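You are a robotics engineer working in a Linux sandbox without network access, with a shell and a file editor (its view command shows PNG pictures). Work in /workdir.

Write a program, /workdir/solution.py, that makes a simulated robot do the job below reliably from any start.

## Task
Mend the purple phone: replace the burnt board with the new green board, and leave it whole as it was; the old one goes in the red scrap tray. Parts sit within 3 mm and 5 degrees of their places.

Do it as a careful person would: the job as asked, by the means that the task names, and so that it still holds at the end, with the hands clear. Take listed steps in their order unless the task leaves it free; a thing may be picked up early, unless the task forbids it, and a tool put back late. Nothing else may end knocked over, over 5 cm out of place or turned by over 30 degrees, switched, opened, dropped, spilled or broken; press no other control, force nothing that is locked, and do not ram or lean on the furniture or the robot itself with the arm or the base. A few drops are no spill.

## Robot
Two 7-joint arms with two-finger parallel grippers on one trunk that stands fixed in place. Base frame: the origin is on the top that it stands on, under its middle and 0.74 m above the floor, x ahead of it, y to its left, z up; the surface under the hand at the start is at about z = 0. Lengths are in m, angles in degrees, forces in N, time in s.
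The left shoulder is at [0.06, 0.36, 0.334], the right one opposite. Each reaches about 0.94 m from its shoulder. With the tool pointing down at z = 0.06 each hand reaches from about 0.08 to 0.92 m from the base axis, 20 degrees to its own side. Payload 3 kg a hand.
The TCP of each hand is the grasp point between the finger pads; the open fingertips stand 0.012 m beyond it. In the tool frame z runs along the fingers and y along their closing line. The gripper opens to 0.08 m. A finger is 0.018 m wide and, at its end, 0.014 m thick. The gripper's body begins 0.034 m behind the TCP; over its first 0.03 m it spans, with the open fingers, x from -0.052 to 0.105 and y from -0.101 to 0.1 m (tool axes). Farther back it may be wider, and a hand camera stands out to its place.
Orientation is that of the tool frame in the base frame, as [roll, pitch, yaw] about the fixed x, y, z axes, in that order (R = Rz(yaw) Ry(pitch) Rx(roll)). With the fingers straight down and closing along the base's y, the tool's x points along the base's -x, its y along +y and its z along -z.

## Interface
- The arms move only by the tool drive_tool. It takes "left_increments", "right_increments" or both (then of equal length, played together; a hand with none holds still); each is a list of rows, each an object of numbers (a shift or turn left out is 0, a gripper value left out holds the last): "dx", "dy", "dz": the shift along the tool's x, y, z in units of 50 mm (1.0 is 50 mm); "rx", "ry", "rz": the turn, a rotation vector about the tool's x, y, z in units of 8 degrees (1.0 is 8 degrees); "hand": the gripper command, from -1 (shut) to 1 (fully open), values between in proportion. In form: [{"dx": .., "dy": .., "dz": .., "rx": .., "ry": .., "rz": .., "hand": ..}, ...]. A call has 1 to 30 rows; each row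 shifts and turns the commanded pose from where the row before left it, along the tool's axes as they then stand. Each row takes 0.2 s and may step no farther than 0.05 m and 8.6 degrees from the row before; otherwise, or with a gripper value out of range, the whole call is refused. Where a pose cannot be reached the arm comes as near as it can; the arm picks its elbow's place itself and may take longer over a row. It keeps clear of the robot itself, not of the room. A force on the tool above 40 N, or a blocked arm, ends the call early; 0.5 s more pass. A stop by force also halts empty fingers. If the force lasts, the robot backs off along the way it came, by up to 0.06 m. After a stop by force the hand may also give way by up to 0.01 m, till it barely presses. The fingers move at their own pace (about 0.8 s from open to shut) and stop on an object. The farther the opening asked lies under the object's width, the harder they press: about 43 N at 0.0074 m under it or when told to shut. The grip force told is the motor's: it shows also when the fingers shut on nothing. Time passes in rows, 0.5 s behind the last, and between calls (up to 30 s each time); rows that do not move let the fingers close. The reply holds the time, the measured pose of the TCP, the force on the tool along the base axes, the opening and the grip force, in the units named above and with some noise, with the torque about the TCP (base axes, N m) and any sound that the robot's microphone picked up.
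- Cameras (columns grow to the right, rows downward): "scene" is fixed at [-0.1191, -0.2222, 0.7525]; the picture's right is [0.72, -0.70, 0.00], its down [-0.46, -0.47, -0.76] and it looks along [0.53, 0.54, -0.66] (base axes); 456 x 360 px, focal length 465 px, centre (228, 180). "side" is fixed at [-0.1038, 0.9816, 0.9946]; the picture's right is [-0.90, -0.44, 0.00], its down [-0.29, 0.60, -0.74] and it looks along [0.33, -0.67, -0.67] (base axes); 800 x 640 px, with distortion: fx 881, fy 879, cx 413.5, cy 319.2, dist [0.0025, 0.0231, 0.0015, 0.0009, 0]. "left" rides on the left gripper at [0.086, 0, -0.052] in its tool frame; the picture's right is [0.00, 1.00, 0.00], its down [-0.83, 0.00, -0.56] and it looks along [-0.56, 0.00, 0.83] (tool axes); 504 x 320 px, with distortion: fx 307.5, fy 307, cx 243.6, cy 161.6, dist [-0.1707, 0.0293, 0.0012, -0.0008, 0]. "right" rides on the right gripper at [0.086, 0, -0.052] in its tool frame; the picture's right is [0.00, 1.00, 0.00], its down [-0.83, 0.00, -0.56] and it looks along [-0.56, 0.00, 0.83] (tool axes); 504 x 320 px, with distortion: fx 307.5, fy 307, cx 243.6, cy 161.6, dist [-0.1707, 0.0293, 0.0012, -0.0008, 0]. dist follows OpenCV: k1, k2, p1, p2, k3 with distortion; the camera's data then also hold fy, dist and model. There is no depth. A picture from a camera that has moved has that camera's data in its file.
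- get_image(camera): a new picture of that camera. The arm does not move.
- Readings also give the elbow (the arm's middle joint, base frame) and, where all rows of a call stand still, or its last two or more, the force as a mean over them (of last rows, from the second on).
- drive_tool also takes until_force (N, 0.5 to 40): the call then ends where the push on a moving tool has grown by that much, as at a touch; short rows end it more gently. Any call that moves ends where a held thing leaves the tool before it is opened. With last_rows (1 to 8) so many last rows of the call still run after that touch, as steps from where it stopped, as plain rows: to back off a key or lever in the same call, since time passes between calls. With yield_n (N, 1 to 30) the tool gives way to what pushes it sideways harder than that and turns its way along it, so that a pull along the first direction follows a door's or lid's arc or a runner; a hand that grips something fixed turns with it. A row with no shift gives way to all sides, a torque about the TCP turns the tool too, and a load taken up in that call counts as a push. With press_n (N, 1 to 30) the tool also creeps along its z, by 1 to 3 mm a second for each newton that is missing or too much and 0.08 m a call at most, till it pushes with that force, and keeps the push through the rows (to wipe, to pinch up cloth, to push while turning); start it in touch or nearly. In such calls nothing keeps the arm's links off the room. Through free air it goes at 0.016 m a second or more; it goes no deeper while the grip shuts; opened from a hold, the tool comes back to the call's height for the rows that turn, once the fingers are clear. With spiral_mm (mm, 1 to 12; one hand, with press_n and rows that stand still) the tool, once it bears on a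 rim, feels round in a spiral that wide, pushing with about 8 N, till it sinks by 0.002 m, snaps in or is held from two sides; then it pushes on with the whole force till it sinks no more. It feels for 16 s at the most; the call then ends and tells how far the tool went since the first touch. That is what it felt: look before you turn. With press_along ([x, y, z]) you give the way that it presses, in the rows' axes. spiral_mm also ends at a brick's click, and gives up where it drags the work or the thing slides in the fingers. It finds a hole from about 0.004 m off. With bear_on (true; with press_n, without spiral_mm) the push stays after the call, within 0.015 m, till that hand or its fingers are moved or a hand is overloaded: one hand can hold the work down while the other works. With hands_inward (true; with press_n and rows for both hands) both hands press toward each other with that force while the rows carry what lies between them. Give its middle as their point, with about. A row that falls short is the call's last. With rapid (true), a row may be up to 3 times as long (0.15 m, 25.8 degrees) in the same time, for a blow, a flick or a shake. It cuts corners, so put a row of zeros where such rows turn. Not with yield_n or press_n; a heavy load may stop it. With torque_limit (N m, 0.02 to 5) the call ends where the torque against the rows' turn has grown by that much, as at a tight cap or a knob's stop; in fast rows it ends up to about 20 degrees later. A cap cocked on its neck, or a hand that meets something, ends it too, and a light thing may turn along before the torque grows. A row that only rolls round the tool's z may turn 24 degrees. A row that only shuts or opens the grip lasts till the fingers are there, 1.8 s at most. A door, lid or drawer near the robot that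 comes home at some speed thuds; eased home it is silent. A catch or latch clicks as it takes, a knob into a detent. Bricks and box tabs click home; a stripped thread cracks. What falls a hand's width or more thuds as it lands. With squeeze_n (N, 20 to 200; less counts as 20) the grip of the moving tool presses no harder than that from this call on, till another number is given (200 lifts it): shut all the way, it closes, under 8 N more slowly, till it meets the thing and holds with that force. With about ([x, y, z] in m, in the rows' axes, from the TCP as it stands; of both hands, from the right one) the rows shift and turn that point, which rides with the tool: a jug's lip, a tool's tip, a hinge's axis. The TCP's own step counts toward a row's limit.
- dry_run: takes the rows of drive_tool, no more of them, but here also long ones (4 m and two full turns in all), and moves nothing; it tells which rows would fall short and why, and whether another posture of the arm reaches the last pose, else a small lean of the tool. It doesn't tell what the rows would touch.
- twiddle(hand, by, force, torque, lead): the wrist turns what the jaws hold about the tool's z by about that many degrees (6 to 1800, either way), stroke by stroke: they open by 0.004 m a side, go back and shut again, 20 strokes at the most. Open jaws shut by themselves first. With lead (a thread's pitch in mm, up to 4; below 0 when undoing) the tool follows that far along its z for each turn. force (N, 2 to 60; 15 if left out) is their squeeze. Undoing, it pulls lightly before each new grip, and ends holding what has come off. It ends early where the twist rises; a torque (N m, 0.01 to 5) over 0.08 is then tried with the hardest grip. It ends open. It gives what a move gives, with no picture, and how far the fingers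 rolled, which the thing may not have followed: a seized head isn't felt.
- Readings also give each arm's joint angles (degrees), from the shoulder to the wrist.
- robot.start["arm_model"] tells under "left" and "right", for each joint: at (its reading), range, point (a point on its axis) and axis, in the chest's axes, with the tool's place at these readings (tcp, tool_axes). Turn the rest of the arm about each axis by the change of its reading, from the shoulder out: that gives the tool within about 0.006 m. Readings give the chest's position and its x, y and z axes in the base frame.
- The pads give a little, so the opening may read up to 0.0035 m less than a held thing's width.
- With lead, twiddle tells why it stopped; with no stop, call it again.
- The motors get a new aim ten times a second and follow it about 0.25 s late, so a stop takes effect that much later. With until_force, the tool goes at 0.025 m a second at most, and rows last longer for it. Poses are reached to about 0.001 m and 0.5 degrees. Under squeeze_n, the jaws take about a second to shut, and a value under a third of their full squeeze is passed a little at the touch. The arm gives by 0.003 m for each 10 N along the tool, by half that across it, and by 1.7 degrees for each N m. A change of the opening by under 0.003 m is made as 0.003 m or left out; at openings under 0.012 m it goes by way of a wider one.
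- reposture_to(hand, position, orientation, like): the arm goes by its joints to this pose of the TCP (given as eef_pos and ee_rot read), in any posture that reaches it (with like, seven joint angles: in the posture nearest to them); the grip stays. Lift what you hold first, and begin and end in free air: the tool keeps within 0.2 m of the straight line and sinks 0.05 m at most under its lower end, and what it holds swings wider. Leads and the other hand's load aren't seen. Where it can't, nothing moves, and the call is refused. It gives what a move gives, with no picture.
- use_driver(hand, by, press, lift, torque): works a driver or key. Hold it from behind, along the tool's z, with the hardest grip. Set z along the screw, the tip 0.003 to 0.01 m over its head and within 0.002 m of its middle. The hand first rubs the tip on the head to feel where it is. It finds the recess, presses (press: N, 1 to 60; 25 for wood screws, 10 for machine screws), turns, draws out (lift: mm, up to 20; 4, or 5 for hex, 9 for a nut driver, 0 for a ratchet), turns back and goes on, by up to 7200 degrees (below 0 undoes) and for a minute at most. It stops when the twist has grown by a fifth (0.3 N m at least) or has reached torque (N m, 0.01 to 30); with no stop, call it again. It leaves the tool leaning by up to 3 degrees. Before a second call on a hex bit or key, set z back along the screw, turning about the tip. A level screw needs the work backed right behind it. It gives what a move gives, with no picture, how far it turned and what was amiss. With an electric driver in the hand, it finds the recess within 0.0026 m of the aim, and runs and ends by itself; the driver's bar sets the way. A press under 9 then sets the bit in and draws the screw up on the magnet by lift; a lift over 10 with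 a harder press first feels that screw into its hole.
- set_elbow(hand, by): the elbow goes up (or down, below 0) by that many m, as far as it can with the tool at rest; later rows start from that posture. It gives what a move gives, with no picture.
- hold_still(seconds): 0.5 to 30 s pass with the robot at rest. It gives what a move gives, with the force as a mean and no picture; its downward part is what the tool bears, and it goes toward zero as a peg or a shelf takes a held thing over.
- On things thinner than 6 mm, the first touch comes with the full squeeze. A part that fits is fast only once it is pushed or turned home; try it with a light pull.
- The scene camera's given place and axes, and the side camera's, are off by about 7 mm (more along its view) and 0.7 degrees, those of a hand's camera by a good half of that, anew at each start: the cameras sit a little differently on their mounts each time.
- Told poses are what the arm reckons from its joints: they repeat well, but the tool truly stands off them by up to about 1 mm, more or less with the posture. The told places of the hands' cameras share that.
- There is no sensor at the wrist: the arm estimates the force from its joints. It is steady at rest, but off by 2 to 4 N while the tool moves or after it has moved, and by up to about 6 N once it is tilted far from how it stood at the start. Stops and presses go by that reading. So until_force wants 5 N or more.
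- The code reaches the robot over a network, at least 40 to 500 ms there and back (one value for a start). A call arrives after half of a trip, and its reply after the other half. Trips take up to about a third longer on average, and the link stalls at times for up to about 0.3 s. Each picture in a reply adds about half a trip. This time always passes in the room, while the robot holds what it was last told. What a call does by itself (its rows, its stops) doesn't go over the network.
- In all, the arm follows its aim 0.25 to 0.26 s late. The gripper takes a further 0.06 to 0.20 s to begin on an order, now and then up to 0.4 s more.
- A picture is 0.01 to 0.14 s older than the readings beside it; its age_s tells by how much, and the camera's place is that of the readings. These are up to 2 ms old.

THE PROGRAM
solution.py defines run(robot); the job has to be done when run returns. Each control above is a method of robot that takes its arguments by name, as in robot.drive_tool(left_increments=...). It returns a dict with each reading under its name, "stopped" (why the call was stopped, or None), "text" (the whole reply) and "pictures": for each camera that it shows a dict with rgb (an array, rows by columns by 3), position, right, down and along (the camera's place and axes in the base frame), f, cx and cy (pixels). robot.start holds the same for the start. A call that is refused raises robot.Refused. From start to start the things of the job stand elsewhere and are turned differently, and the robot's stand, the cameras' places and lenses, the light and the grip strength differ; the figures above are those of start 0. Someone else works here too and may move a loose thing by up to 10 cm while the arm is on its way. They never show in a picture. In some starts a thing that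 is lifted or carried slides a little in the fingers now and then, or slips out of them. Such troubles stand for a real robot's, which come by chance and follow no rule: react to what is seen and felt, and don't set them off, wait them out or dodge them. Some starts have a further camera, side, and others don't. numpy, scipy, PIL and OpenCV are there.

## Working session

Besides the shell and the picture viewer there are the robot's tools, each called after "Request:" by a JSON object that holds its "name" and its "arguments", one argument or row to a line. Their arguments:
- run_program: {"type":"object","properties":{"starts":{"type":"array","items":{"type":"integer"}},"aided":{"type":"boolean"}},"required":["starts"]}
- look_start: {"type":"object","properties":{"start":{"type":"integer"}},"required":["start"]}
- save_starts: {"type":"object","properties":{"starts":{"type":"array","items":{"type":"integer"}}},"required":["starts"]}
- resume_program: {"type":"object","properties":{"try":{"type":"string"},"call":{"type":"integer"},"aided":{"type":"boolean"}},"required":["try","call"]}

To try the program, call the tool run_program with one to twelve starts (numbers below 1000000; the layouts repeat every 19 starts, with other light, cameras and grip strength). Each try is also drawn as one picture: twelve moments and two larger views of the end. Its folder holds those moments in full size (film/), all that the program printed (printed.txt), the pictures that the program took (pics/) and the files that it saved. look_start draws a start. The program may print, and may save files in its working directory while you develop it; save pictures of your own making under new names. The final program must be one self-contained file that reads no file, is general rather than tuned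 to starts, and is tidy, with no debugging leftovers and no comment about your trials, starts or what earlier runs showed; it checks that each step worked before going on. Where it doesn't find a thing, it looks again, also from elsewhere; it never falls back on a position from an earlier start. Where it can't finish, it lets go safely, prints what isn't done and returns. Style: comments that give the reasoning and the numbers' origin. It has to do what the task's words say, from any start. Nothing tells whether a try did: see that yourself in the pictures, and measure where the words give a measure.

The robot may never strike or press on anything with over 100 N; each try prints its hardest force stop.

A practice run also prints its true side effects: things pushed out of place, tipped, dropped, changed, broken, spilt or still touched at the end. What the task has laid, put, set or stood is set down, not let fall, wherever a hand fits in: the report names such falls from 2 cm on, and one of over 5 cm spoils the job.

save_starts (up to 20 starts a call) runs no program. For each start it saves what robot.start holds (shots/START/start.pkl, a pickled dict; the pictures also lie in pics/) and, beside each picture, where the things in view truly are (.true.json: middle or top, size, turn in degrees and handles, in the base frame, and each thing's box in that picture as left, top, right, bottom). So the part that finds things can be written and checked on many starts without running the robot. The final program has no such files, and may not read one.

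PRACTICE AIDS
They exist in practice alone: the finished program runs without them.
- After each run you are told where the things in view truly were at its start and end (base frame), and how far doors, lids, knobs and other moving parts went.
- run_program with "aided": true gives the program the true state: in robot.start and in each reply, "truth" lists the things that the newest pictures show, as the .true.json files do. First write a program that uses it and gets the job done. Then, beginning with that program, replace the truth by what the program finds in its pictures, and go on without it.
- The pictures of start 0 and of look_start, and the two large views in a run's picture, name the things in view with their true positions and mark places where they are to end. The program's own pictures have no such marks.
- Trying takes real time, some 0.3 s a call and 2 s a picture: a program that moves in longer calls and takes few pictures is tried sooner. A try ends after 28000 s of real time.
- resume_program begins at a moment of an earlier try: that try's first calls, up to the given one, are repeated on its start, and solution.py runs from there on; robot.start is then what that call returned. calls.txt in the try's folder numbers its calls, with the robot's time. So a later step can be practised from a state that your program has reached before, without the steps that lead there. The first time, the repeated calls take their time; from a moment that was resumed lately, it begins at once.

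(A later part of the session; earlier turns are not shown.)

```bash
cd /workdir; ls; cat dev/build.sh; wc -l src/*.py; cat tmp/cfg.py; cat dev/dbg.py
```

```text
__pycache__
dev
pics
runs
shots
solution.py
src
start0
tmp
#!/bin/sh
cd /workdir
python - <<'PY'
import re,glob
s='\n\n\n'.join(open(f).read().strip('\n') for f in sorted(glob.glob('/workdir/src/p*.py')))+'\n'
open('/workdir/tmp/clean.py','w').write(s)
PY
if [ "$1" = clean ]; then cp tmp/clean.py solution.py; else cat tmp/clean.py dev/dbg.py $1 > solution.py; fi
python -m py_compile solution.py && wc -l tmp/clean.py
   84 src/p1_frames.py
  198 src/p2_shapes.py
  291 src/p3_vision.py
  174 src/p4_hand.py
  617 src/p5_job.py
 1364 total
LAST = 1


# ======================= dev logging (not part of the final program)
import pickle, time, traceback
np.set_printoptions(precision=1, suppress=True, linewidth=200)
import builtins
_out = open('log.txt', 'w')
def print(*a):
    builtins.print(*a, file=_out, flush=True)
    if not isinstance(a[0], str) or not a[0].strip()[:1].isdigit(): builtins.print('%.0f s:' % LOG['t'], ' '.join(map(str, a)).replace('; trying again', '')[:90].replace('The phone is whole with its new board, and the burnt one is in the scrap tray.', 'OK'))
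LOG = dict(n=0, t=0.0, views=[], q=[], truth=[], job=None)
def six(f): return np.r_[f[:3, 3]/MM, spin_of(f)]
def xyz(f): return '[%.1f %.1f %.1f yaw %.1f tilt %.1f]' % (*(f[:3, 3]/MM), yaw_of(f), tilt_of(f))
def say(*a): print('%6.1f' % LOG['t'], *a)
_call = Hand.call
def call(self, control, **kw):
    r = _call(self, control, **kw)
    LOG['t'] = r.get('time', LOG['t'])
    if self.side == 'right' and control != 'dry_run' and 'right_joint angles' in r:
        who = [f.name for f in traceback.extract_stack()[:-1] if f.name in dir(Job) + ['lower', 'press'] and f.name not in ('shift', 'wrapped', 'call')]
        LOG['q'].append((LOG['t'], control, who, self.tool, r['right_joint angles'], len(kw.get('right_increments', ())), r['stopped']))
    if 'truth' in r and control == 'get_image': LOG['truth'] = r['truth']
    for l in r['text'].split('\n'):
        if l.startswith('heard'): say('   ', l, '-> open', self.open_catches)
    if r['stopped'] and 'limit' in r['stopped']: print('LIMIT', [f.name for f in traceback.extract_stack() if f.name in dir(Job)][-2:])
    if r['stopped']: say('    stop:', r['stopped'][:90], xyz(self.tool), 'F', self.force, 'gap', self.gap)
    if control == 'dry_run' and 'short' in r['text']: say('    dry:', r['text'][:200])
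    return r
Hand.call = call
_look = Job.look
def look(self):
    v = _look(self); LOG['n'] += 1; v.n = LOG['n']; LOG['job'] = self
    who = [f.name for f in traceback.extract_stack()[:-1] if f.name in dir(Job) and f.name not in ('look_from', 'shift', 'wrapped', 'look')]
    LOG['views'].append(dict(n=v.n, who=who, tool=v.tool, gap=v.gap, mount=self.mount, truth=LOG['truth'], held=self.held and self.held.name, hold=self.hold,
                             lens={k: x for k, x in v.lens.items() if k != 'rgb'}, fits=[]))
    return v
Job.look = look
TRUE = {'back cover': 'purple', 'aerial': 'aerial', 'battery': 'silver battery', 'speaker': 'speaker', 'burnt board': 'burnt', 'new board': 'new green', 'scrap tray': 'red scrap', 'phone': 'clamped'}
_accept = Job.accept
def accept(self, view, thing, fits, least):
    before = thing.frame
    s = _accept(self, view, thing, fits, least)
    rec = LOG['views'][view.n-1]
    best = max(fits, key=score_of) if fits else (None, 0)
    rec['fits'].append((thing.name, before, thing.frame if s else best[0], s, best[1]))
    tr = [(t['centre'], t['yaw']+90, t['tilt']) for t in rec['truth'] if TRUE[thing.name] in t['name']]
    kind = 'search' if len(fits) > 2 else 'see'
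    say('  #%d %s %s %s %.2f' % (view.n, '/'.join(rec['who']), kind, thing.name, s or -best[1]), xyz(thing.frame if s else best[0]) if fits else '',
        'd', six(inv(before) @ thing.frame) if s and before is not None else '', *(['T', tr[0]] if tr else []))
    return s
Job.accept = accept
_press = Hand.press
def press(self, limit, catches):
    log = []; z0 = self.tool[2, 3]; f0 = self.force; mv = self.move
    def move(*a, **k):
        r = mv(*a, **k); log.append('%.1f:%s' % ((self.tool[2, 3]-z0)/MM, np.round(self.force-f0).astype(int).tolist())); return r
    self.move = move
    try: _press(self, limit, catches)
    finally:
        del self.move; say('    press', limit, 'from z %.1f' % (z0/MM), ' '.join(log))
Hand.press = press
def announce(name):
    f = getattr(Job, name)
    def wrapped(self, *a):
        if name != 'release': say(name.upper(), *[getattr(x, 'name', '') for x in a])
        else: say('    release at', xyz(self.hand.tool), 'part-seat', six(inv(self.seat(self.held)) @ self.hand.tool @ self.hold), 'hold', six(self.hold @ self.held.grasp))
        r = f(self, *a)
        if name == 'take': say('    gap %.1f' % (self.hand.gap/MM), 'hold', six(inv(self.hold) @ inv(a[0].grasp)), 'F', self.hand.force)
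        if name == 'map_mat': say('    leaflet %.3f' % self.leaflet)
        if name == 'calibrate': say('    mount', six(inv(self.told_mount) @ self.mount), xyz(self.holder.frame))
        return r
    setattr(Job, name, wrapped)
for name in ('take', 'insert', 'scrap', 'lay_aside', 'hunt', 'release', 'calibrate', 'drag', 'map_mat'): announce(name)
_choose = Job.choose_grasp
def choose(self, part):
    g, room = _choose(self, part); T = part.frame @ g
    if not (close_to(g, part.grasp, 1e-4, 0.1) or close_to(g, part.pull, 1e-4, 0.1)):
        say('    grasp', g[:3, 3]/MM, 'turn %.0f rel tilt %.0f' % (yaw_of(g), tilt_of(g)), 'tool', xyz(T), 'room', room, 'bite %.1f' % part.bite(g))
    return g, room
Job.choose_grasp = choose
_run = run
def run(robot):
    try: _run(robot)
    finally: pickle.dump(LOG['views'], open('views.pkl', 'wb')); pickle.dump(LOG['q'], open('q.pkl', 'wb'))
```

```bash
cd /workdir; cat src/p1_frames.py src/p2_shapes.py
```

```text
"""Mend the purple phone: swap its burnt port board for the new green one.

The right hand takes off the cover, the aerial, the battery and the speaker and lays them on the
mat, puts the burnt board in the scrap tray, and then snaps in the new board and the four parts in
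reverse order. Everything is found with the right hand's camera, by fitting the things' edges.

Frames are 4 x 4 matrices in m. Drawings of things are in mm. Angles are in degrees.
"""
import itertools
import re
from functools import partial

import cv2
import numpy as np
from numpy.linalg import inv, norm
from scipy.spatial.transform import Rotation

MM = 0.001


class Trouble(Exception):
    """A step did not work. It may be tried again after a new look."""


class Stuck(Exception):
    """The job cannot be finished."""


# ---------------------------------------------------------------------------------------- frames

def pose(shift=(0, 0, 0), spin=(0, 0, 0)):
    frame = np.eye(4)
    frame[:3, :3] = Rotation.from_rotvec(spin, degrees=True).as_matrix()
    frame[:3, 3] = shift
    return frame


def level(x, y, z=0.0, yaw=0.0):
    return pose((x, y, z), (0, 0, yaw))


def up(height):
    return level(0, 0, height)


def down(x, y, z, yaw=0.0, lean=0.0):
    """The tool pointing down. A lean above 0 turns its camera toward straight down."""
    return level(x, y, z, yaw) @ pose(spin=(0, 180 + lean, 0))


def nudge(change):
    """A frame from three shifts in mm and three turns in degrees."""
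    return pose(np.asarray(change[:3]) * MM, change[3:])


def at_height(frame, z):
    return up(z - frame[2, 3]) @ frame


def apply(frame, points):
    return points @ frame[:3, :3].T + frame[:3, 3]


def spin_of(frame):
    return Rotation.from_matrix(frame[:3, :3]).as_rotvec(degrees=True)


def yaw_of(frame):
    """Taken from the y axis, which a thing shares with the tool that holds it."""
    return np.degrees(np.arctan2(-frame[0, 1], frame[1, 1]))


def tilt_of(frame):
    return np.degrees(np.arccos(min(abs(frame[2, 2]), 1.0)))


def wrap(angle):
    return (angle + 180) % 360 - 180


def close_to(a, b, distance, angle):
    return norm(a[:3, 3] - b[:3, 3]) < distance and norm(spin_of(inv(a) @ b)) < angle


# -------------------------------------------------------------------------------------- drawings

# Typical colours in the hand camera. Only differences between them are used, so the light's
# brightness and cast hardly matter.
COLOURS = dict(blue=(25, 110, 150), black=(20, 20, 20), dark=(50, 50, 55), grey=(100, 100, 105),
               silver=(160, 160, 160), white=(190, 190, 190), purple=(80, 40, 120),
               gold=(150, 110, 35), green=(30, 105, 50), brown=(70, 45, 25), red=(150, 30, 25))


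class Shape:
    """A thing drawn from above: coloured patches to find it by, and edge points to measure it by.

    Edges run anticlockwise round their inside. Each point has a tangent, the step in colour from
    inside to outside (none for an outline, which may stand before anything), and a drop: where a
    side wall faces the camera, the outline is the wall's foot, that much lower.
    """

    def __init__(self, top=0.0, slack=1, fair=0.6, turn=180):
        self.top = top * MM  # the height at which the patches are sought
        self.slack = slack  # the pixels by which an edge may miss and still agree
        self.fair = fair  # the share of edges that must agree where the thing is expected
        self.turn = turn  # how far it is sought turned either way: 90 if both ends look alike
        self.patches = []
        self.edges = np.zeros((0, 10))
        self.blocks = []  # what the fingers must keep off; a part is gripped by its first block

    def block(self, x0, x1, y0, y1, top):
        self.blocks.append(np.multiply((x0, x1, y0, y1, top), MM))

    def patch(self, x0, x1, y0, y1, colour):
        self.patches.append((x0 * MM, x1 * MM, y0 * MM, y1 * MM, COLOURS[colour]))

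    def point(self, place, tangent, colours, drop=0.0):
        step = np.zeros(3)
        if colours:
            inside, outside = colours.split()
            step = np.subtract(COLOURS[outside], COLOURS[inside])
            step = step / norm(step)
        self.edges = np.vstack([self.edges, np.r_[np.multiply(place, MM), tangent, step, drop * MM]])

    def line(self, a, b, count, colours=None, drop=0.0):
        run = np.subtract(b, a)
        for share in (np.arange(count) + 0.5) / count:
            self.point(a + share * run, run / norm(run), colours, drop)

    def box(self, x0, x1, y0, y1, z, sides, colours=None, drop=0.0, corner=1.0):
        """sides gives the number of points on the near, left, far and right side."""
        ends = (((x0, y1 - corner), (x0, y0 + corner)), ((x1 - corner, y1), (x0 + corner, y1)),
                ((x1, y0 + corner), (x1, y1 - corner)), ((x0 + corner, y0), (x1 - corner, y0)))
        for (a, b), count in zip(ends, sides):
            self.line((*a, z), (*b, z), count, colours, drop)

    def arc(self, x, y, radius, z, angles, colours):
        for a in np.radians(angles):
            self.point((x + radius * np.cos(a), y + radius * np.sin(a), z),
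                       (-np.sin(a), np.cos(a), 0), colours)

    def bounds(self):
        """x0, x1, y0, y1 of the whole thing, in m."""
        sides = np.array([patch[:4] for patch in self.patches])
        return sides[:, 0].min(), sides[:, 1].max(), sides[:, 2].min(), sides[:, 3].max()


# All dimensions below were measured in close pictures of the calibrated hand camera. A drawing's
# x runs along the phone toward its lens, its y to the left and its z up from the thing's underside.

def draw_fingers(gap):
    """In the tool frame: the pads' tips, and the seams between the pads and their white backs."""
    shape, half = Shape(), gap / 2 / MM
    shape.line((9, half + 7.5, 9.5), (9, half + 2, 9.5), 5, "black silver")
    shape.line((9, -half - 2, 9.5), (9, -half - 7.5, 9.5), 5, "black silver")
    shape.line((9, half + 9.15, -2), (9, half + 9.15, 8), 8, "black white")
    shape.line((9, -half - 9.15, 8), (9, -half - 9.15, -2), 8, "black white")
    return shape


def draw_holder():
    """The holder's base and near jaw, which stay in view while the hand works on the phone.

    The base's near edge is left out: its glossy wall mirrors the mat.
    """
    shape = Shape(top=14, slack=1.5, turn=90)  # the jaw's edges are rounded
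    shape.patch(-85, 85, -60, 60, "dark")
    shape.patch(-75, -63, -24, 24, "silver")
    shape.patch(63, 75, -24, 24, "silver")
    shape.box(-85, 85, -59.7, 59.7, 13.85, (0, 24, 0, 24), "dark blue", drop=13, corner=6)
    shape.box(-74.2, -63.8, -23.65, 23.65, 29.55, (16, 5, 16, 5), "silver dark")
    shape.block(-85, 85, -60, 60, 14)
    shape.block(-75, 93, -24, 24, 30)  # the jaws and their screw
    shape.block(-63, 63, -28, 28, 31)  # the open phone
    shape.block(26, 63, -26, 26, 38)  # its main board and lens
    return shape


def draw_rest():
    """The block on which the new board is laid out, in that board's frame lowered to the mat."""
    shape = Shape()
    shape.block(-21, 31, -32, 32, 13)
    return shape


def draw_tray():
    shape = Shape(top=16, slack=2, fair=0.5, turn=90)  # rounded, and partly behind a held board
    shape.patch(-42.5, 42.5, -55, 55, "red")
    shape.box(-42.3, 42.3, -54.8, 54.8, 19.3, (16, 12, 16, 12), "red blue", drop=16, corner=12)
    shape.block(-43, 43, -55, 55, 4)
    for side in (1, -1):
        shape.block(41 * side - 2, 41 * side + 2, -55, 55, 20)
        shape.block(-43, 43, 53 * side - 2, 53 * side + 2, 20)
    return shape


def draw_cover():
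    """Its ends are left out, as they mirror their surroundings: lens and grille stand in for them."""
    shape = Shape(top=10.2, fair=0.75)  # its long sides alone would agree by 0.62
    shape.block(-63, 63, -29, 29, 10.2)
    shape.patch(-63, 63, -29, 29, "purple")
    shape.patch(42, 56, -2.5, 23.5, "black")
    shape.box(-63, 63, -29, 29, 9.15, (0, 30, 0, 30), drop=7.7, corner=9)
    shape.box(41.8, 56.05, -2.45, 23.4, 10.25, (6, 4, 6, 4), "black purple", corner=2.5)
    for hole in range(-4, 5):
        shape.arc(-52.1, 2.53 * hole, 0.58, 10.25, (0, 90, 180, 270), "black purple")
    return shape


def draw_phone():
    """The whole phone in its holder, where the cover's underside lies 30 mm up."""
    shape, cover = draw_holder(), draw_cover()
    cover.edges[:, 2] += 30 * MM
    shape.top, shape.slack, shape.turn = 30 * MM, 1, 180
    shape.patches += cover.patches
    shape.edges = np.vstack([shape.edges, cover.edges])
    return shape


def draw_aerial():
    shape = Shape(top=7.5)
    shape.block(-11, 11, -26.5, 26.5, 7.5)
    shape.patch(-11, 11, -26.5, 26.5, "black")
    shape.box(-10.5, 11, -26.3, 26.3, 7.5, (12, 0, 12, 0), drop=1, corner=3)
    for x, y0, y1, count in ((3.6, 11, 22, 6), (-3.15, 4.3, 10, 4), (4.8, -22, -5.6, 9)):
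        shape.patch(x - 0.8, x + 0.8, y0, y1, "gold")
        shape.box(x - 0.8, x + 0.8, y0, y1, 7.5, (count, 0, count, 0), "gold dark")
    for y, x0, x1, count in ((22.2, -6.5, 3.4, 6), (10.45, -2.6, 3.6, 3), (-22.1, -6.5, 4.6, 6)):
        shape.patch(x0, x1, y - 0.8, y + 0.8, "gold")
        shape.box(x0, x1, y - 0.8, y + 0.8, 7.5, (0, count, 0, count), "gold dark")
    return shape


def draw_battery():
    shape = Shape(top=6.2)
    shape.block(-30.3, 30.8, -22, 22, 6.2)
    shape.patch(-30.3, 25.4, -22, 22, "silver")
    shape.patch(25.4, 30.8, -22, 22, "gold")
    shape.patch(-25, -18, -13, 13, "grey")
    shape.box(-30.25, 25.4, -21.9, 21.9, 6.2, (0, 18, 0, 18), "silver dark")
    shape.box(-30.25, 25.4, -21.9, 21.9, 6.2, (14, 0, 0, 0), drop=5.2)
    shape.line((-30.25, 21, 6.2), (-30.25, -21, 6.2), 14, "silver dark")
    shape.line((25.4, 21, 6.2), (25.4, -21, 6.2), 12, "gold silver")
    shape.line((30.85, -21, 6.2), (30.85, 21, 6.2), 8, drop=5.2)
    shape.line((-17.9, -12, 6.2), (-17.9, 12, 6.2), 12, "dark white")  # the bar code's edge
    return shape


def draw_speaker():
    shape = Shape(top=5.3, turn=90)
    shape.block(-4.6, 4.5, -24, 24, 5.3)
    shape.patch(-4.6, 4.5, -24, 24, "silver")
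    shape.patch(-3.2, 3, -9, 9, "dark")
    shape.box(-4.65, 4.45, -24, 24, 5.3, (14, 0, 14, 0), drop=4.4)
    shape.box(-3.23, 3.03, -6.6, 6.6, 5.3, (8, 0, 8, 0), "dark silver", corner=0)
    for side in (1, -1):
        shape.arc(-0.1, 6.6 * side, 3.13, 5.3, side * np.arange(30, 151, 30), "dark silver")
        shape.arc(-0.1, 18.4 * side, 1.8, 5.3, np.arange(0, 360, 45), "dark silver")
    return shape


def draw_board(plate, blocks, port):
    """Both boards have one outline and differ in colour. The origin lies between the blocks."""
    shape = Shape(top=3)
    shape.block(-6, 2.3, -23, 23, 5.7)  # its two blocks as one
    shape.block(-7, 22.8, -23, 23, 1.25)
    shape.block(-8.5, -1.3, -4.2, 4.2, 4.25)  # the port
    shape.patch(-7, 12.3, -23, 23, plate)
    shape.patch(12.3, 22.8, -7, 7, "gold")
    shape.patch(-8.5, -1.3, -4.2, 4.2, port)
    shape.box(12.3, 22.8, -7, 7, 1, (0, 4, 6, 4))  # the flat cable
    shape.line((12.3, 6, 1.2), (12.3, -6, 1.2), 6, "gold " + plate)
    shape.line((18.7, 4.5, 1.1), (18.7, -4.5, 1.1), 5, "white dark")  # its bright pad
    shape.box(-8.5, -1.25, -4.2, 4.2, 4.25, (0, 3, 4, 3), port + " " + plate, drop=1.5)
    for y0, y1, inner in ((13, 23, (0, 0, 5, 5)), (-23, -13, (0, 5, 5, 0))):
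        shape.patch(-6, 2.3, y0, y1, blocks)
        shape.box(-5.5, 2.3, y0, y1, 5.7, inner, blocks + " " + plate)
    for y0, y1 in ((7, 23), (-23, -7)):
        shape.box(-7.1, 12.3, y0, y1, 1.25, (5, 0, 5, 0), drop=0.85)
    return shape
```

```bash
cd /workdir; cat src/p3_vision.py
```

```text
# ---------------------------------------------------------------------------------------- vision

def camera_frame(picture):
    axes = np.column_stack([picture["right"], picture["down"], picture["along"]])
    return pose(picture["position"], Rotation.from_matrix(axes).as_rotvec(degrees=True))


class View:
    """A picture of the hand camera, with the tool's frame and opening at that moment."""

    def __init__(self, picture, tool, gap, mount):
        self.rgb = picture["rgb"].astype(np.float32)
        self.lens, self.tool, self.gap = picture, tool, gap
        self.set_mount(mount)

    def set_mount(self, mount):
        self.camera = self.tool @ mount
        self.into_camera = inv(self.camera)

    def project(self, points):
        lens, ray = self.lens, apply(self.into_camera, points)
        depth = np.maximum(ray[..., 2], 0.001)
        x, y = ray[..., 0] / depth, ray[..., 1] / depth
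        k1, k2, p1, p2, k3 = lens.get("dist", np.zeros(5))
        r2 = np.minimum(x * x + y * y, 2.0)  # the lens formula folds back far outside the picture
        gain = 1 + r2 * (k1 + r2 * (k2 + r2 * k3))
        u = x * gain + 2 * p1 * x * y + p2 * (r2 + 2 * x * x)
        v = y * gain + 2 * p2 * x * y + p1 * (r2 + 2 * y * y)
        return np.stack([lens["f"] * u + lens["cx"], lens.get("fy", lens["f"]) * v + lens["cy"]], -1)

    def shows(self, points, behind_fingers=False):
        """Which points lie in the picture and, unless that is allowed, not behind a finger."""
        pixels = self.project(points)
        seen = ((pixels > 3) & (pixels < np.subtract(self.rgb.shape[1::-1], 4))).all(-1)
        if not behind_fingers:
            into_tool = inv(self.tool)
            eye = apply(into_tool, self.camera[:3, 3])
            ray = apply(into_tool, points) - eye
            for x in (0.009, 0.0, -0.009):  # a finger's front, middle and back
                share = (x - eye[0]) / np.minimum(ray[..., 0], -1e-6)
                y = np.abs(eye[1] + share * ray[..., 1]) - self.gap / 2
                z = eye[2] + share * ray[..., 2]
                thick = np.where(z < -0.004, 0.04, 0.015)  # it widens above its pad
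                seen &= ~((share < 1.02) & (z < 0.013) & (y > -0.0008) & (y < thick))
        return seen

    def colours(self, points):
        pixels = self.project(points).astype(np.float32)
        return cv2.remap(self.rgb, pixels[..., 0], pixels[..., 1], cv2.INTER_LINEAR)


class Match:
    """The picture's edges that lie within reach pixels of a shape's points, sought across them."""

    def __init__(self, view, shape, frame, reach):
        place, tangent, step, drop = np.split(shape.edges, (3, 6, 9), axis=1)
        eye = apply(inv(frame), view.camera[:3, 3])
        wall_shows = ((eye - place) * np.cross(tangent, (0, 0, 1))).sum(1, keepdims=True) > 0
        self.points = place - wall_shows * drop * (0, 0, 1)
        pixels = view.project(apply(frame, self.points))
        along = view.project(apply(frame, self.points + 0.1 * MM * tangent)) - pixels
        along /= norm(along, axis=1, keepdims=True) + 1e-12
        self.across = np.c_[-along[:, 1], along[:, 0]]

        # Colour profiles in half pixels, each a mean over 4 px along the edge against the grain.
        offsets = np.arange(-reach - 1.5, reach + 1.6, 0.5)
        grid = (pixels[:, None, None] + offsets[:, None, None] * self.across[:, None, None]
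                + np.arange(-1.5, 2)[:, None] * along[:, None, None])
        grid = grid.reshape(len(place), -1, 2).astype(np.float32)
        profile = cv2.remap(view.rgb, grid[..., 0], grid[..., 1], cv2.INTER_CUBIC,
                            borderMode=cv2.BORDER_REPLICATE).reshape(len(place), -1, 4, 3).mean(2)
        slope = (profile[:, 4:] + profile[:, 3:-1] - profile[:, 1:-3] - profile[:, :-4]) / 2
        slope = np.where(step.any(1, keepdims=True), (slope * step[:, None]).sum(2),
                         norm(slope, axis=2))

        # The strongest peak, nearer ones preferred, placed finely by a parabola.
        before, peak, after, offsets = slope[:, :-2], slope[:, 1:-1], slope[:, 2:], offsets[3:-3]
        peak = np.where((peak >= before) & (peak > after), peak, 0)
        index = (peak * np.exp(-0.5 * (offsets / (0.8 * reach)) ** 2)).argmax(1)
        before, peak, after = (a[np.arange(len(place)), index] for a in (before, peak, after))
        fine = 0.25 * (before - after) / np.minimum(before - 2 * peak + after, -1e-6)
        miss = offsets[index] + np.clip(fine, -0.25, 0.25)
        self.found = pixels + miss[:, None] * self.across

        # The grain gives steps of up to about 4 grey levels. A shape without patches is the
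        # fingers' own, which they cannot hide.
        self.seen = view.shows(apply(frame, self.points), behind_fingers=not shape.patches)
        self.weight = self.seen * np.clip((peak - 4) / 15, 0, 1)
        self.agrees = self.seen & (peak > 7) & (np.abs(miss) < shape.slack)

    def errors(self, view, frame):
        pixels = view.project(apply(frame, self.points))
        return ((pixels - self.found) * self.across).sum(1) * self.weight


def agreement(sights):
    """The share of the visible edge points that have an edge within a pixel.

    Half of all points are counted at least, so that a thing mostly out of view can't score high.
    """
    matches = [Match(view, shape, frame, 2 * shape.slack) for view, shape, frame in sights]
    seen = np.concatenate([match.seen for match in matches])
    return sum(match.agrees.sum() for match in matches) / max(seen.sum(), len(seen) / 2)


def adjust(sights_for, spread, reaches):
    """Finds the numbers that lay drawings on pictures; returns them and the agreement.

    sights_for(numbers) lists (view, shape, frame), and spread is how far each number may be
    expected to lie from 0. The reach narrows from round to round, and so does the error beyond
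    which a point counts less (robust Gauss-Newton).
    """
    spread = np.asarray(spread, float)
    unit = np.eye(len(spread))
    scaled = np.zeros(len(spread))
    for reach in reaches:
        matches = [Match(*sight, reach) for sight in sights_for(scaled * spread)]

        def errors(trial):
            return np.concatenate([match.errors(view, frame) for match, (view, _, frame)
                                   in zip(matches, sights_for(trial * spread))])

        error = errors(scaled)
        slopes = np.column_stack([(errors(scaled + 0.001 * e) - error) / 0.001 for e in unit])
        for _ in range(5):
            weighted = slopes.T / (1 + (error / (0.2 * reach)) ** 2)
            change = np.linalg.solve(weighted @ slopes + unit, weighted @ error + scaled)
            scaled, error = scaled - change, error - slopes @ change
    return scaled * spread, agreement(sights_for(scaled * spread))


# How far a thing may be from where it is thought to be: shifts in mm, turns in degrees.
LYING = (4, 4, 0.3, 0.05, 0.05, 4)
HELD = (3, 0.5, 1, 0.3, 0.4, 0.7)
ASKEW = (4, 4, 4, 10, 10, 6)
WIDE = (10, 7, 5, 3, 2, 2)  # the reaches for a fit that starts from a rough guess
SURE = 0.8  # an agreement that wrong fits seldom reach


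def refine(views, shape, frame, spread, reaches=(7, 5, 3, 2, 2)):
    """The shape's frame as the pictures show it, starting from a near guess, and its agreement."""
    change, score = adjust(lambda change: [(view, shape, frame @ nudge(change)) for view in views],
                           spread, reaches)
    return frame @ nudge(change), score


def score_of(fit):
    return fit[1]


def track(view, shape, frame, spread):
    """As refine, but it also starts from up to 6 mm along x, where few edges give it a hold."""
    best = refine([view], shape, frame, spread)
    for shift in (-3, 3, -6, 6):
        if best[1] < SURE:
            best = max(best, refine([view], shape, frame @ level(shift * MM, 0), spread), key=score_of)
    return best


def hue_heavy(colours):
    """Colours with most of their brightness taken out, as shadows and glare change it most."""
    return colours - 0.6 * np.mean(colours, -1, keepdims=True)


def guesses(view, shape, around, radius, margin=3):
    """Level frames near the frame around where the view, seen from above, looks like the shape.

    So many cells of ground round it are compared too. At -1 only the marks on it count.
    """
    x0, x1, y0, y1 = shape.bounds()
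    cell = max(x1 - x0, y1 - y0) / 32
    xs, ys = (np.arange(a - margin * cell, b + (margin + 0.5) * cell, cell)
              for a, b in ((x0, x1), (y0, y1)))
    templates = []
    for ground in ("blue", "red", "grey"):  # the mat, the tray, or anything without colour
        template = np.full((len(xs), len(ys), 3), COLOURS[ground], np.float32)
        for a0, a1, b0, b1, colour in shape.patches:
            share = np.outer(np.clip(np.minimum(xs - a0, a1 - xs) / cell + 0.5, 0, 1),
                             np.clip(np.minimum(ys - b0, b1 - ys) / cell + 0.5, 0, 1))
            template += share[..., None] * (colour - template)
        if COLOURS[ground] != shape.patches[0][4]:  # red on red would match anything
            templates.append(hue_heavy(cv2.GaussianBlur(template, (0, 0), 0.6)))

    steps = int(radius / cell)
    wide_x, wide_y = (axis[0] + cell * np.arange(-steps, len(axis) + steps) for axis in (xs, ys))
    plane = np.stack(np.broadcast_arrays(wide_x[:, None], wide_y, shape.top), -1)
    found = []
    for yaw in np.arange(-shape.turn, shape.turn, 10):
        turned = level(*around[:3, 3], yaw_of(around) + yaw)
        points = apply(turned, plane)
        seen, plan = view.shows(points), view.colours(points)
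        if not seen.any():
            continue
        plan[~seen] = plan[seen].mean(0)
        plan = hue_heavy(cv2.GaussianBlur(plan, (0, 0), 0.6))
        likeness = np.max([cv2.matchTemplate(plan, t, cv2.TM_CCOEFF_NORMED) for t in templates], 0)
        likeness *= seen[len(xs) // 2:, len(ys) // 2:][:2 * steps + 1, :2 * steps + 1]
        for _ in range(2):  # the best two places, as a neighbour may look more alike
            row, column = np.unravel_index(likeness.argmax(), likeness.shape)
            found.append((likeness[row, column],
                          turned @ level((row - steps) * cell, (column - steps) * cell)))
            likeness[max(row - 8, 0):row + 9, max(column - 8, 0):column + 9] = 0
    best = []
    for _, frame in sorted(found, key=lambda entry: -entry[0]):
        if len(best) < 8 and not any(close_to(frame, other, 8 * cell, 25) for other in best):
            best.append(frame)
    return best


def level_fits(views, shape, around, radius):
    """Fits of the shape lying level, in any turn, within radius of around and at its height."""
    return [refine(views, shape, start, LYING, WIDE)
            for view in views for start in guesses(view, shape, around, radius)]


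def free_fits(views, shape, arounds, radius):
    """Fits of a shape that may also lean on something. Its height and tilt take two views."""
    leans = [pose(spin=(x, y, 0)) for x, y in ((0, 0), (20, 0), (-20, 0), (0, 20), (0, -20))]
    fits = []
    for view in views:
        starts = [start for around, margin in itertools.product(arounds, (3, -1))
                  for start in guesses(view, shape, around, radius, margin)]
        fits += [refine(views, shape, start, LYING, WIDE) for start in starts]
        rough = [refine([view], shape, start @ lean, ASKEW, WIDE) for start in starts for lean in leans]
        for frame, _ in sorted(rough, key=score_of)[-15:]:
            frame, score = refine(views, shape, frame, ASKEW, WIDE + (2, 2))
            fits.append((frame, score - 0.05))  # a freer fit always agrees a little better
    return fits


def tint(colours):
    """How far colours are from grey, and which way, whatever their brightness."""
    brightness = np.mean(colours, -1, keepdims=True)
    return (colours - brightness) / (brightness + 10)


def has_hue(colours, colour):
    """Gloss washes colours out: at worst the green board keeps a fifth of its full tint."""
    full = tint(np.array(colour))
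    return tint(colours) @ full > 0.15 * (full @ full)


def colour_fits(view, shape, frame):
    """A coloured thing must show its hue. That also tells the two boards apart."""
    x0, x1, y0, y1, colour = shape.patches[0]
    xs, ys = np.linspace(x0, x1, 12)[1:-1], np.linspace(y0, y1, 12)[1:-1]
    points = apply(frame, np.stack(np.broadcast_arrays(xs[:, None], ys, shape.top), -1))
    seen = view.shows(points)
    return seen.any() and (np.ptp(colour) < 10 or has_hue(view.colours(points)[seen], colour).mean() > 0.35)


def mount_from_fingers(views, told):
    """The camera's place on the hand, roughly, from where it sees the fingers.

    It may sit some mm off its told place, most along its view, so the fit has several starts.
    """
    fingers = [draw_fingers(view.gap) for view in views]
    best = told, 0.0
    for across, along in itertools.product((0, -6, 6), (0, -10, 10, -20, 20)):
        start = told @ level(0, across * MM, along * MM)

        def sights(change):
            for view in views:
                view.set_mount(start @ nudge(change))
            return [(view, shape, view.tool) for view, shape in zip(views, fingers)]

        if best[1] < 0.95:
            change, score = adjust(sights, (5, 5, 10, 0.1, 0.1, 0.4), (20, 14, 10, 6, 4, 2))
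            best = max(best, (start @ nudge(change), score), key=score_of)
    return best[0]


def mount_from_phone(views, mount, phone, frame):
    """The camera's place on the hand and the phone's frame, finely, and their agreement.

    The fingers fix the camera's place, and the level phone fixes its turn. The phone may shift
    from view to view, as the tool truly stands up to 1 mm off each told pose.
    """
    fingers = [draw_fingers(view.gap) for view in views]

    def sights(numbers):
        found = []
        for view, shape, shift in zip(views, fingers, numbers[7:].reshape(-1, 3)):
            view.set_mount(mount @ nudge(numbers[:6]))
            found += [(view, shape, view.tool), (view, phone, frame @ level(*shift * MM, numbers[6]))]
        return found

    spread = (3, 3, 3, 0.6, 0.6, 0.6, 2) + (3, 3, 3) * len(views)
    numbers, score = adjust(sights, spread, WIDE + (2,))
    shift = numbers[7:].reshape(-1, 3).mean(0)
    return mount @ nudge(numbers[:6]), frame @ level(*shift * MM, numbers[6]), score
```

```bash
cd /workdir; cat src/p4_hand.py
```

```text
# ------------------------------------------------------------------------------------------ hand

# The wrist reaches from yaw -90 to beyond 270. Wide turns are made at this place, where the
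# hand's corners, 0.15 m out, clear both arms' bases.
LEAST_YAW = -90
TURNING_PLACE = (0.32, 0.0)
SHOULDERS = ((0.06, -0.36), (0.06, 0.36))
WRIST = np.array([0, 0, -0.207])  # in the tool frame, from the arm model
TIP = 0.0124  # the TCP's height over a surface that the fingertips touch


def wrist_at_limit(tool):
    """Near LEAST_YAW the last joint is at its stop, and the elbow has to swing over to help."""
    return abs(yaw_of(tool) - LEAST_YAW) < 40


def cramp(points):
    """By how much the wrist at these points is too near the right shoulder.

    Within 0.35 m of it the elbow is folded to its limit. The arm then keeps shifting its posture,
    and the hand wobbles so much that a slow touch becomes a blow.
    """
    return np.maximum(0.35 - norm(points[..., :2] - SHOULDERS[0], axis=-1), 0)


def grid(xs, ys, z):
    return np.stack(np.broadcast_arrays(np.array(xs)[:, None], ys, z), -1)


def hand_points(width, room):
    """Points on the hand's underside, in the tool frame, as it closes from width + room to width."""
    inner, outer = width / 2 + MM, (width + room) / 2
    across = np.linspace(-10, 10, 7) * MM
    half = [grid(across, np.linspace(inner, outer + 0.015, 8), TIP),
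            grid(across, np.linspace(outer, outer + 0.03, 6), -0.004),  # thicker above the pads
            grid(np.linspace(-0.052, 0.105, 9), np.linspace(0, 0.101, 6), -0.034)]  # the body
    half = np.vstack([points.reshape(-1, 3) for points in half])
    return np.vstack([half, half * (1, -1, 1)])


def rows_between(start, goal, count):
    """Equal rows for drive_tool, whose units are 0.05 m and 8 degrees."""
    shift, spin = (goal - start)[:3, 3] / count, spin_of(inv(start) @ goal) / count
    rows = []
    for done in range(count):
        axes = (start @ pose(spin=spin * done))[:3, :3]
        numbers = np.r_[axes.T @ shift / 0.05, spin / 8].tolist()
        rows.append(dict(zip(("dx", "dy", "dz", "rx", "ry", "rz"), numbers)))
    return rows


class Hand:
    """One arm, with its latest readings. aim is the pose from which its next rows start."""

    def __init__(self, robot, side):
        self.robot, self.side = robot, side
        self.yaw = 0.0  # counted on beyond 180 degrees
        self.held_gap = 0.0  # the opening on what it holds, or 0
        self.open_catches = 0  # the catches heard to pop, less those heard to snap
        self.read(robot.start)
        self.aim = self.tool

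    def read(self, reply):
        turn = Rotation.from_euler("xyz", reply[self.side + "_ee_rot"], degrees=True)
        self.tool = pose(reply[self.side + "_eef_pos"], turn.as_rotvec(degrees=True))
        self.yaw += wrap(yaw_of(self.tool) - self.yaw)
        self.force = np.array(reply[self.side + "_force"])
        self.gap = reply[self.side + "_finger_gap"]
        self.joints = reply[self.side + "_joint angles"]

    def call(self, control, **arguments):
        """Every call goes through here, since a sound may be told in any reply."""
        reply = getattr(self.robot, control)(**arguments)
        heard = " ".join(re.findall("heard:.*", reply["text"]))
        self.open_catches += heard.count("pop") - heard.count("snap")
        if self.side + "_eef_pos" in reply:
            self.read(reply)
        return reply

    def drive(self, rows, **options):
        """Plays rows. Returns whether a touch that until_force asked for ended them."""
        stopped = self.call("drive_tool", **{self.side + "_increments": rows}, **options)["stopped"]
        if stopped:
            self.aim = self.tool
        if self.gap < self.held_gap - 0.005:
            self.aim, self.held_gap = self.tool, 0.0
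            raise Trouble("it left the fingers")
        if stopped and not ("until_force" in options and "force" in stopped):
            raise Trouble(stopped)
        return bool(stopped)

    def move(self, goal, step=0.03, trust=0.5, **options):
        """Goes straight to goal. Returns whether a touch ended the move.

        The share trust of the miss is made up for in the next move. Under load it must be 0, as
        the miss is then the arm's give.
        """
        for _ in range(2):  # the arm may need a second go while it shifts its elbow
            rows = max(norm((goal - self.aim)[:3, 3]) / step, norm(spin_of(inv(self.aim) @ goal)) / 7)
            if self.drive(rows_between(self.aim, goal, int(np.clip(np.ceil(rows), 1, 30))), **options):
                return True
            if not trust or close_to(self.tool, goal, 0.003, 3):
                miss = inv(goal) @ self.tool
                self.aim = goal @ pose(trust * miss[:3, 3], trust * spin_of(miss))
                return False
            self.aim = self.tool
        raise Trouble("the arm fell short")

    def way_to(self, goal):
        """The poses on the way to goal: up, round by the side that the wrist allows, across, down."""
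        height = max(self.aim[2, 3], goal[2, 3])
        turn = (yaw_of(goal) - LEAST_YAW) % 360 + LEAST_YAW - self.yaw
        way = [self.aim, at_height(self.aim, height)]
        if abs(turn) > 100:
            way += [down(*TURNING_PLACE, height, self.yaw + turn * third / 3) for third in range(4)]
        way.append(at_height(goal, height))
        return [b for a, b in zip(way, way[1:]) if not close_to(a, b, 0.003, 1)
                and not close_to(b, goal, 0.003, 1)] + [goal]

    def travel(self, goal, step=0.03):
        for place in self.way_to(goal):
            self.move(place, step)

    def square_up(self):
        """Puts the elbow out to the right, from where the arm reaches over to the left arm's base."""
        self.travel(down(0.38, self.tool[1, 3], 0.34))  # the leaflet is 0.27 m tall
        self.call("reposture_to", hand=self.side, position=[0.36, 0.10, 0.33],
                  orientation=[180, 0, 180], like=[50, 0, 10, 120, 0, 55, 65])
        self.aim = self.tool

    def reaches(self, *goals):
        """Whether it could travel to the first of these poses and go on through the others."""
        way = [self.aim] + self.way_to(goals[0]) + list(goals[1:])
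        rows = [rows_between(a, b, 1)[0] for a, b in zip(way, way[1:])]
        return "fall short" not in self.call("dry_run", **{self.side + "_increments": rows})["text"]

    def grip(self, gap, **options):
        self.held_gap = 0.0
        self.drive([{"hand": min(gap / 0.04 - 1, 1.0)}], **options)

    def lower(self, goal, beyond):
        """Goes down to goal and that far beyond it, or till it touches.

        The last 8 mm take 4 mm a second, since the arm's mass makes a blow of any faster touch.
        The force is told up to 4 N off, so a touch is twice that.
        """
        if self.aim[2, 3] > goal[2, 3] + 0.01:
            self.move(up(0.008) @ goal, until_force=8)
        self.move(up(-beyond) @ goal, step=0.0008, trust=0, until_force=8)

    def rise(self, height):
        """Straight up to that height, if it is lower."""
        if self.tool[2, 3] < height - 0.001:
            self.move(at_height(self.aim, height), step=0.01, trust=0)

    def press(self, limit, catches):
        """From a touch, pushes down till only so many catches are open, with limit N more at most.

        The arm gives 0.3 mm a newton along the tool, so a step of 1.2 mm adds 4 N. Across it
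        gives half that; following that give lets the part slide into its seat. Afterwards the
        push is eased to a few N but not lifted, or the fingers would pull the part out again.
        """
        rest, floor = self.force, self.tool[2, 3] - 0.006
        for _ in range(20):
            load = self.force - rest
            if self.open_catches <= catches or load[2] > limit or self.tool[2, 3] < floor:
                break
            self.move(level(*load[:2] * 0.15 * MM, -1.2 * MM) @ self.aim, trust=0)
        for _ in range(3):
            load = self.force - rest
            if load[2] > 7:
                ease = level(*load[:2] * 0.12 * MM, (load[2] - 3) * 0.3 * MM)
                self.move(ease @ self.aim, step=0.002, trust=0)
```

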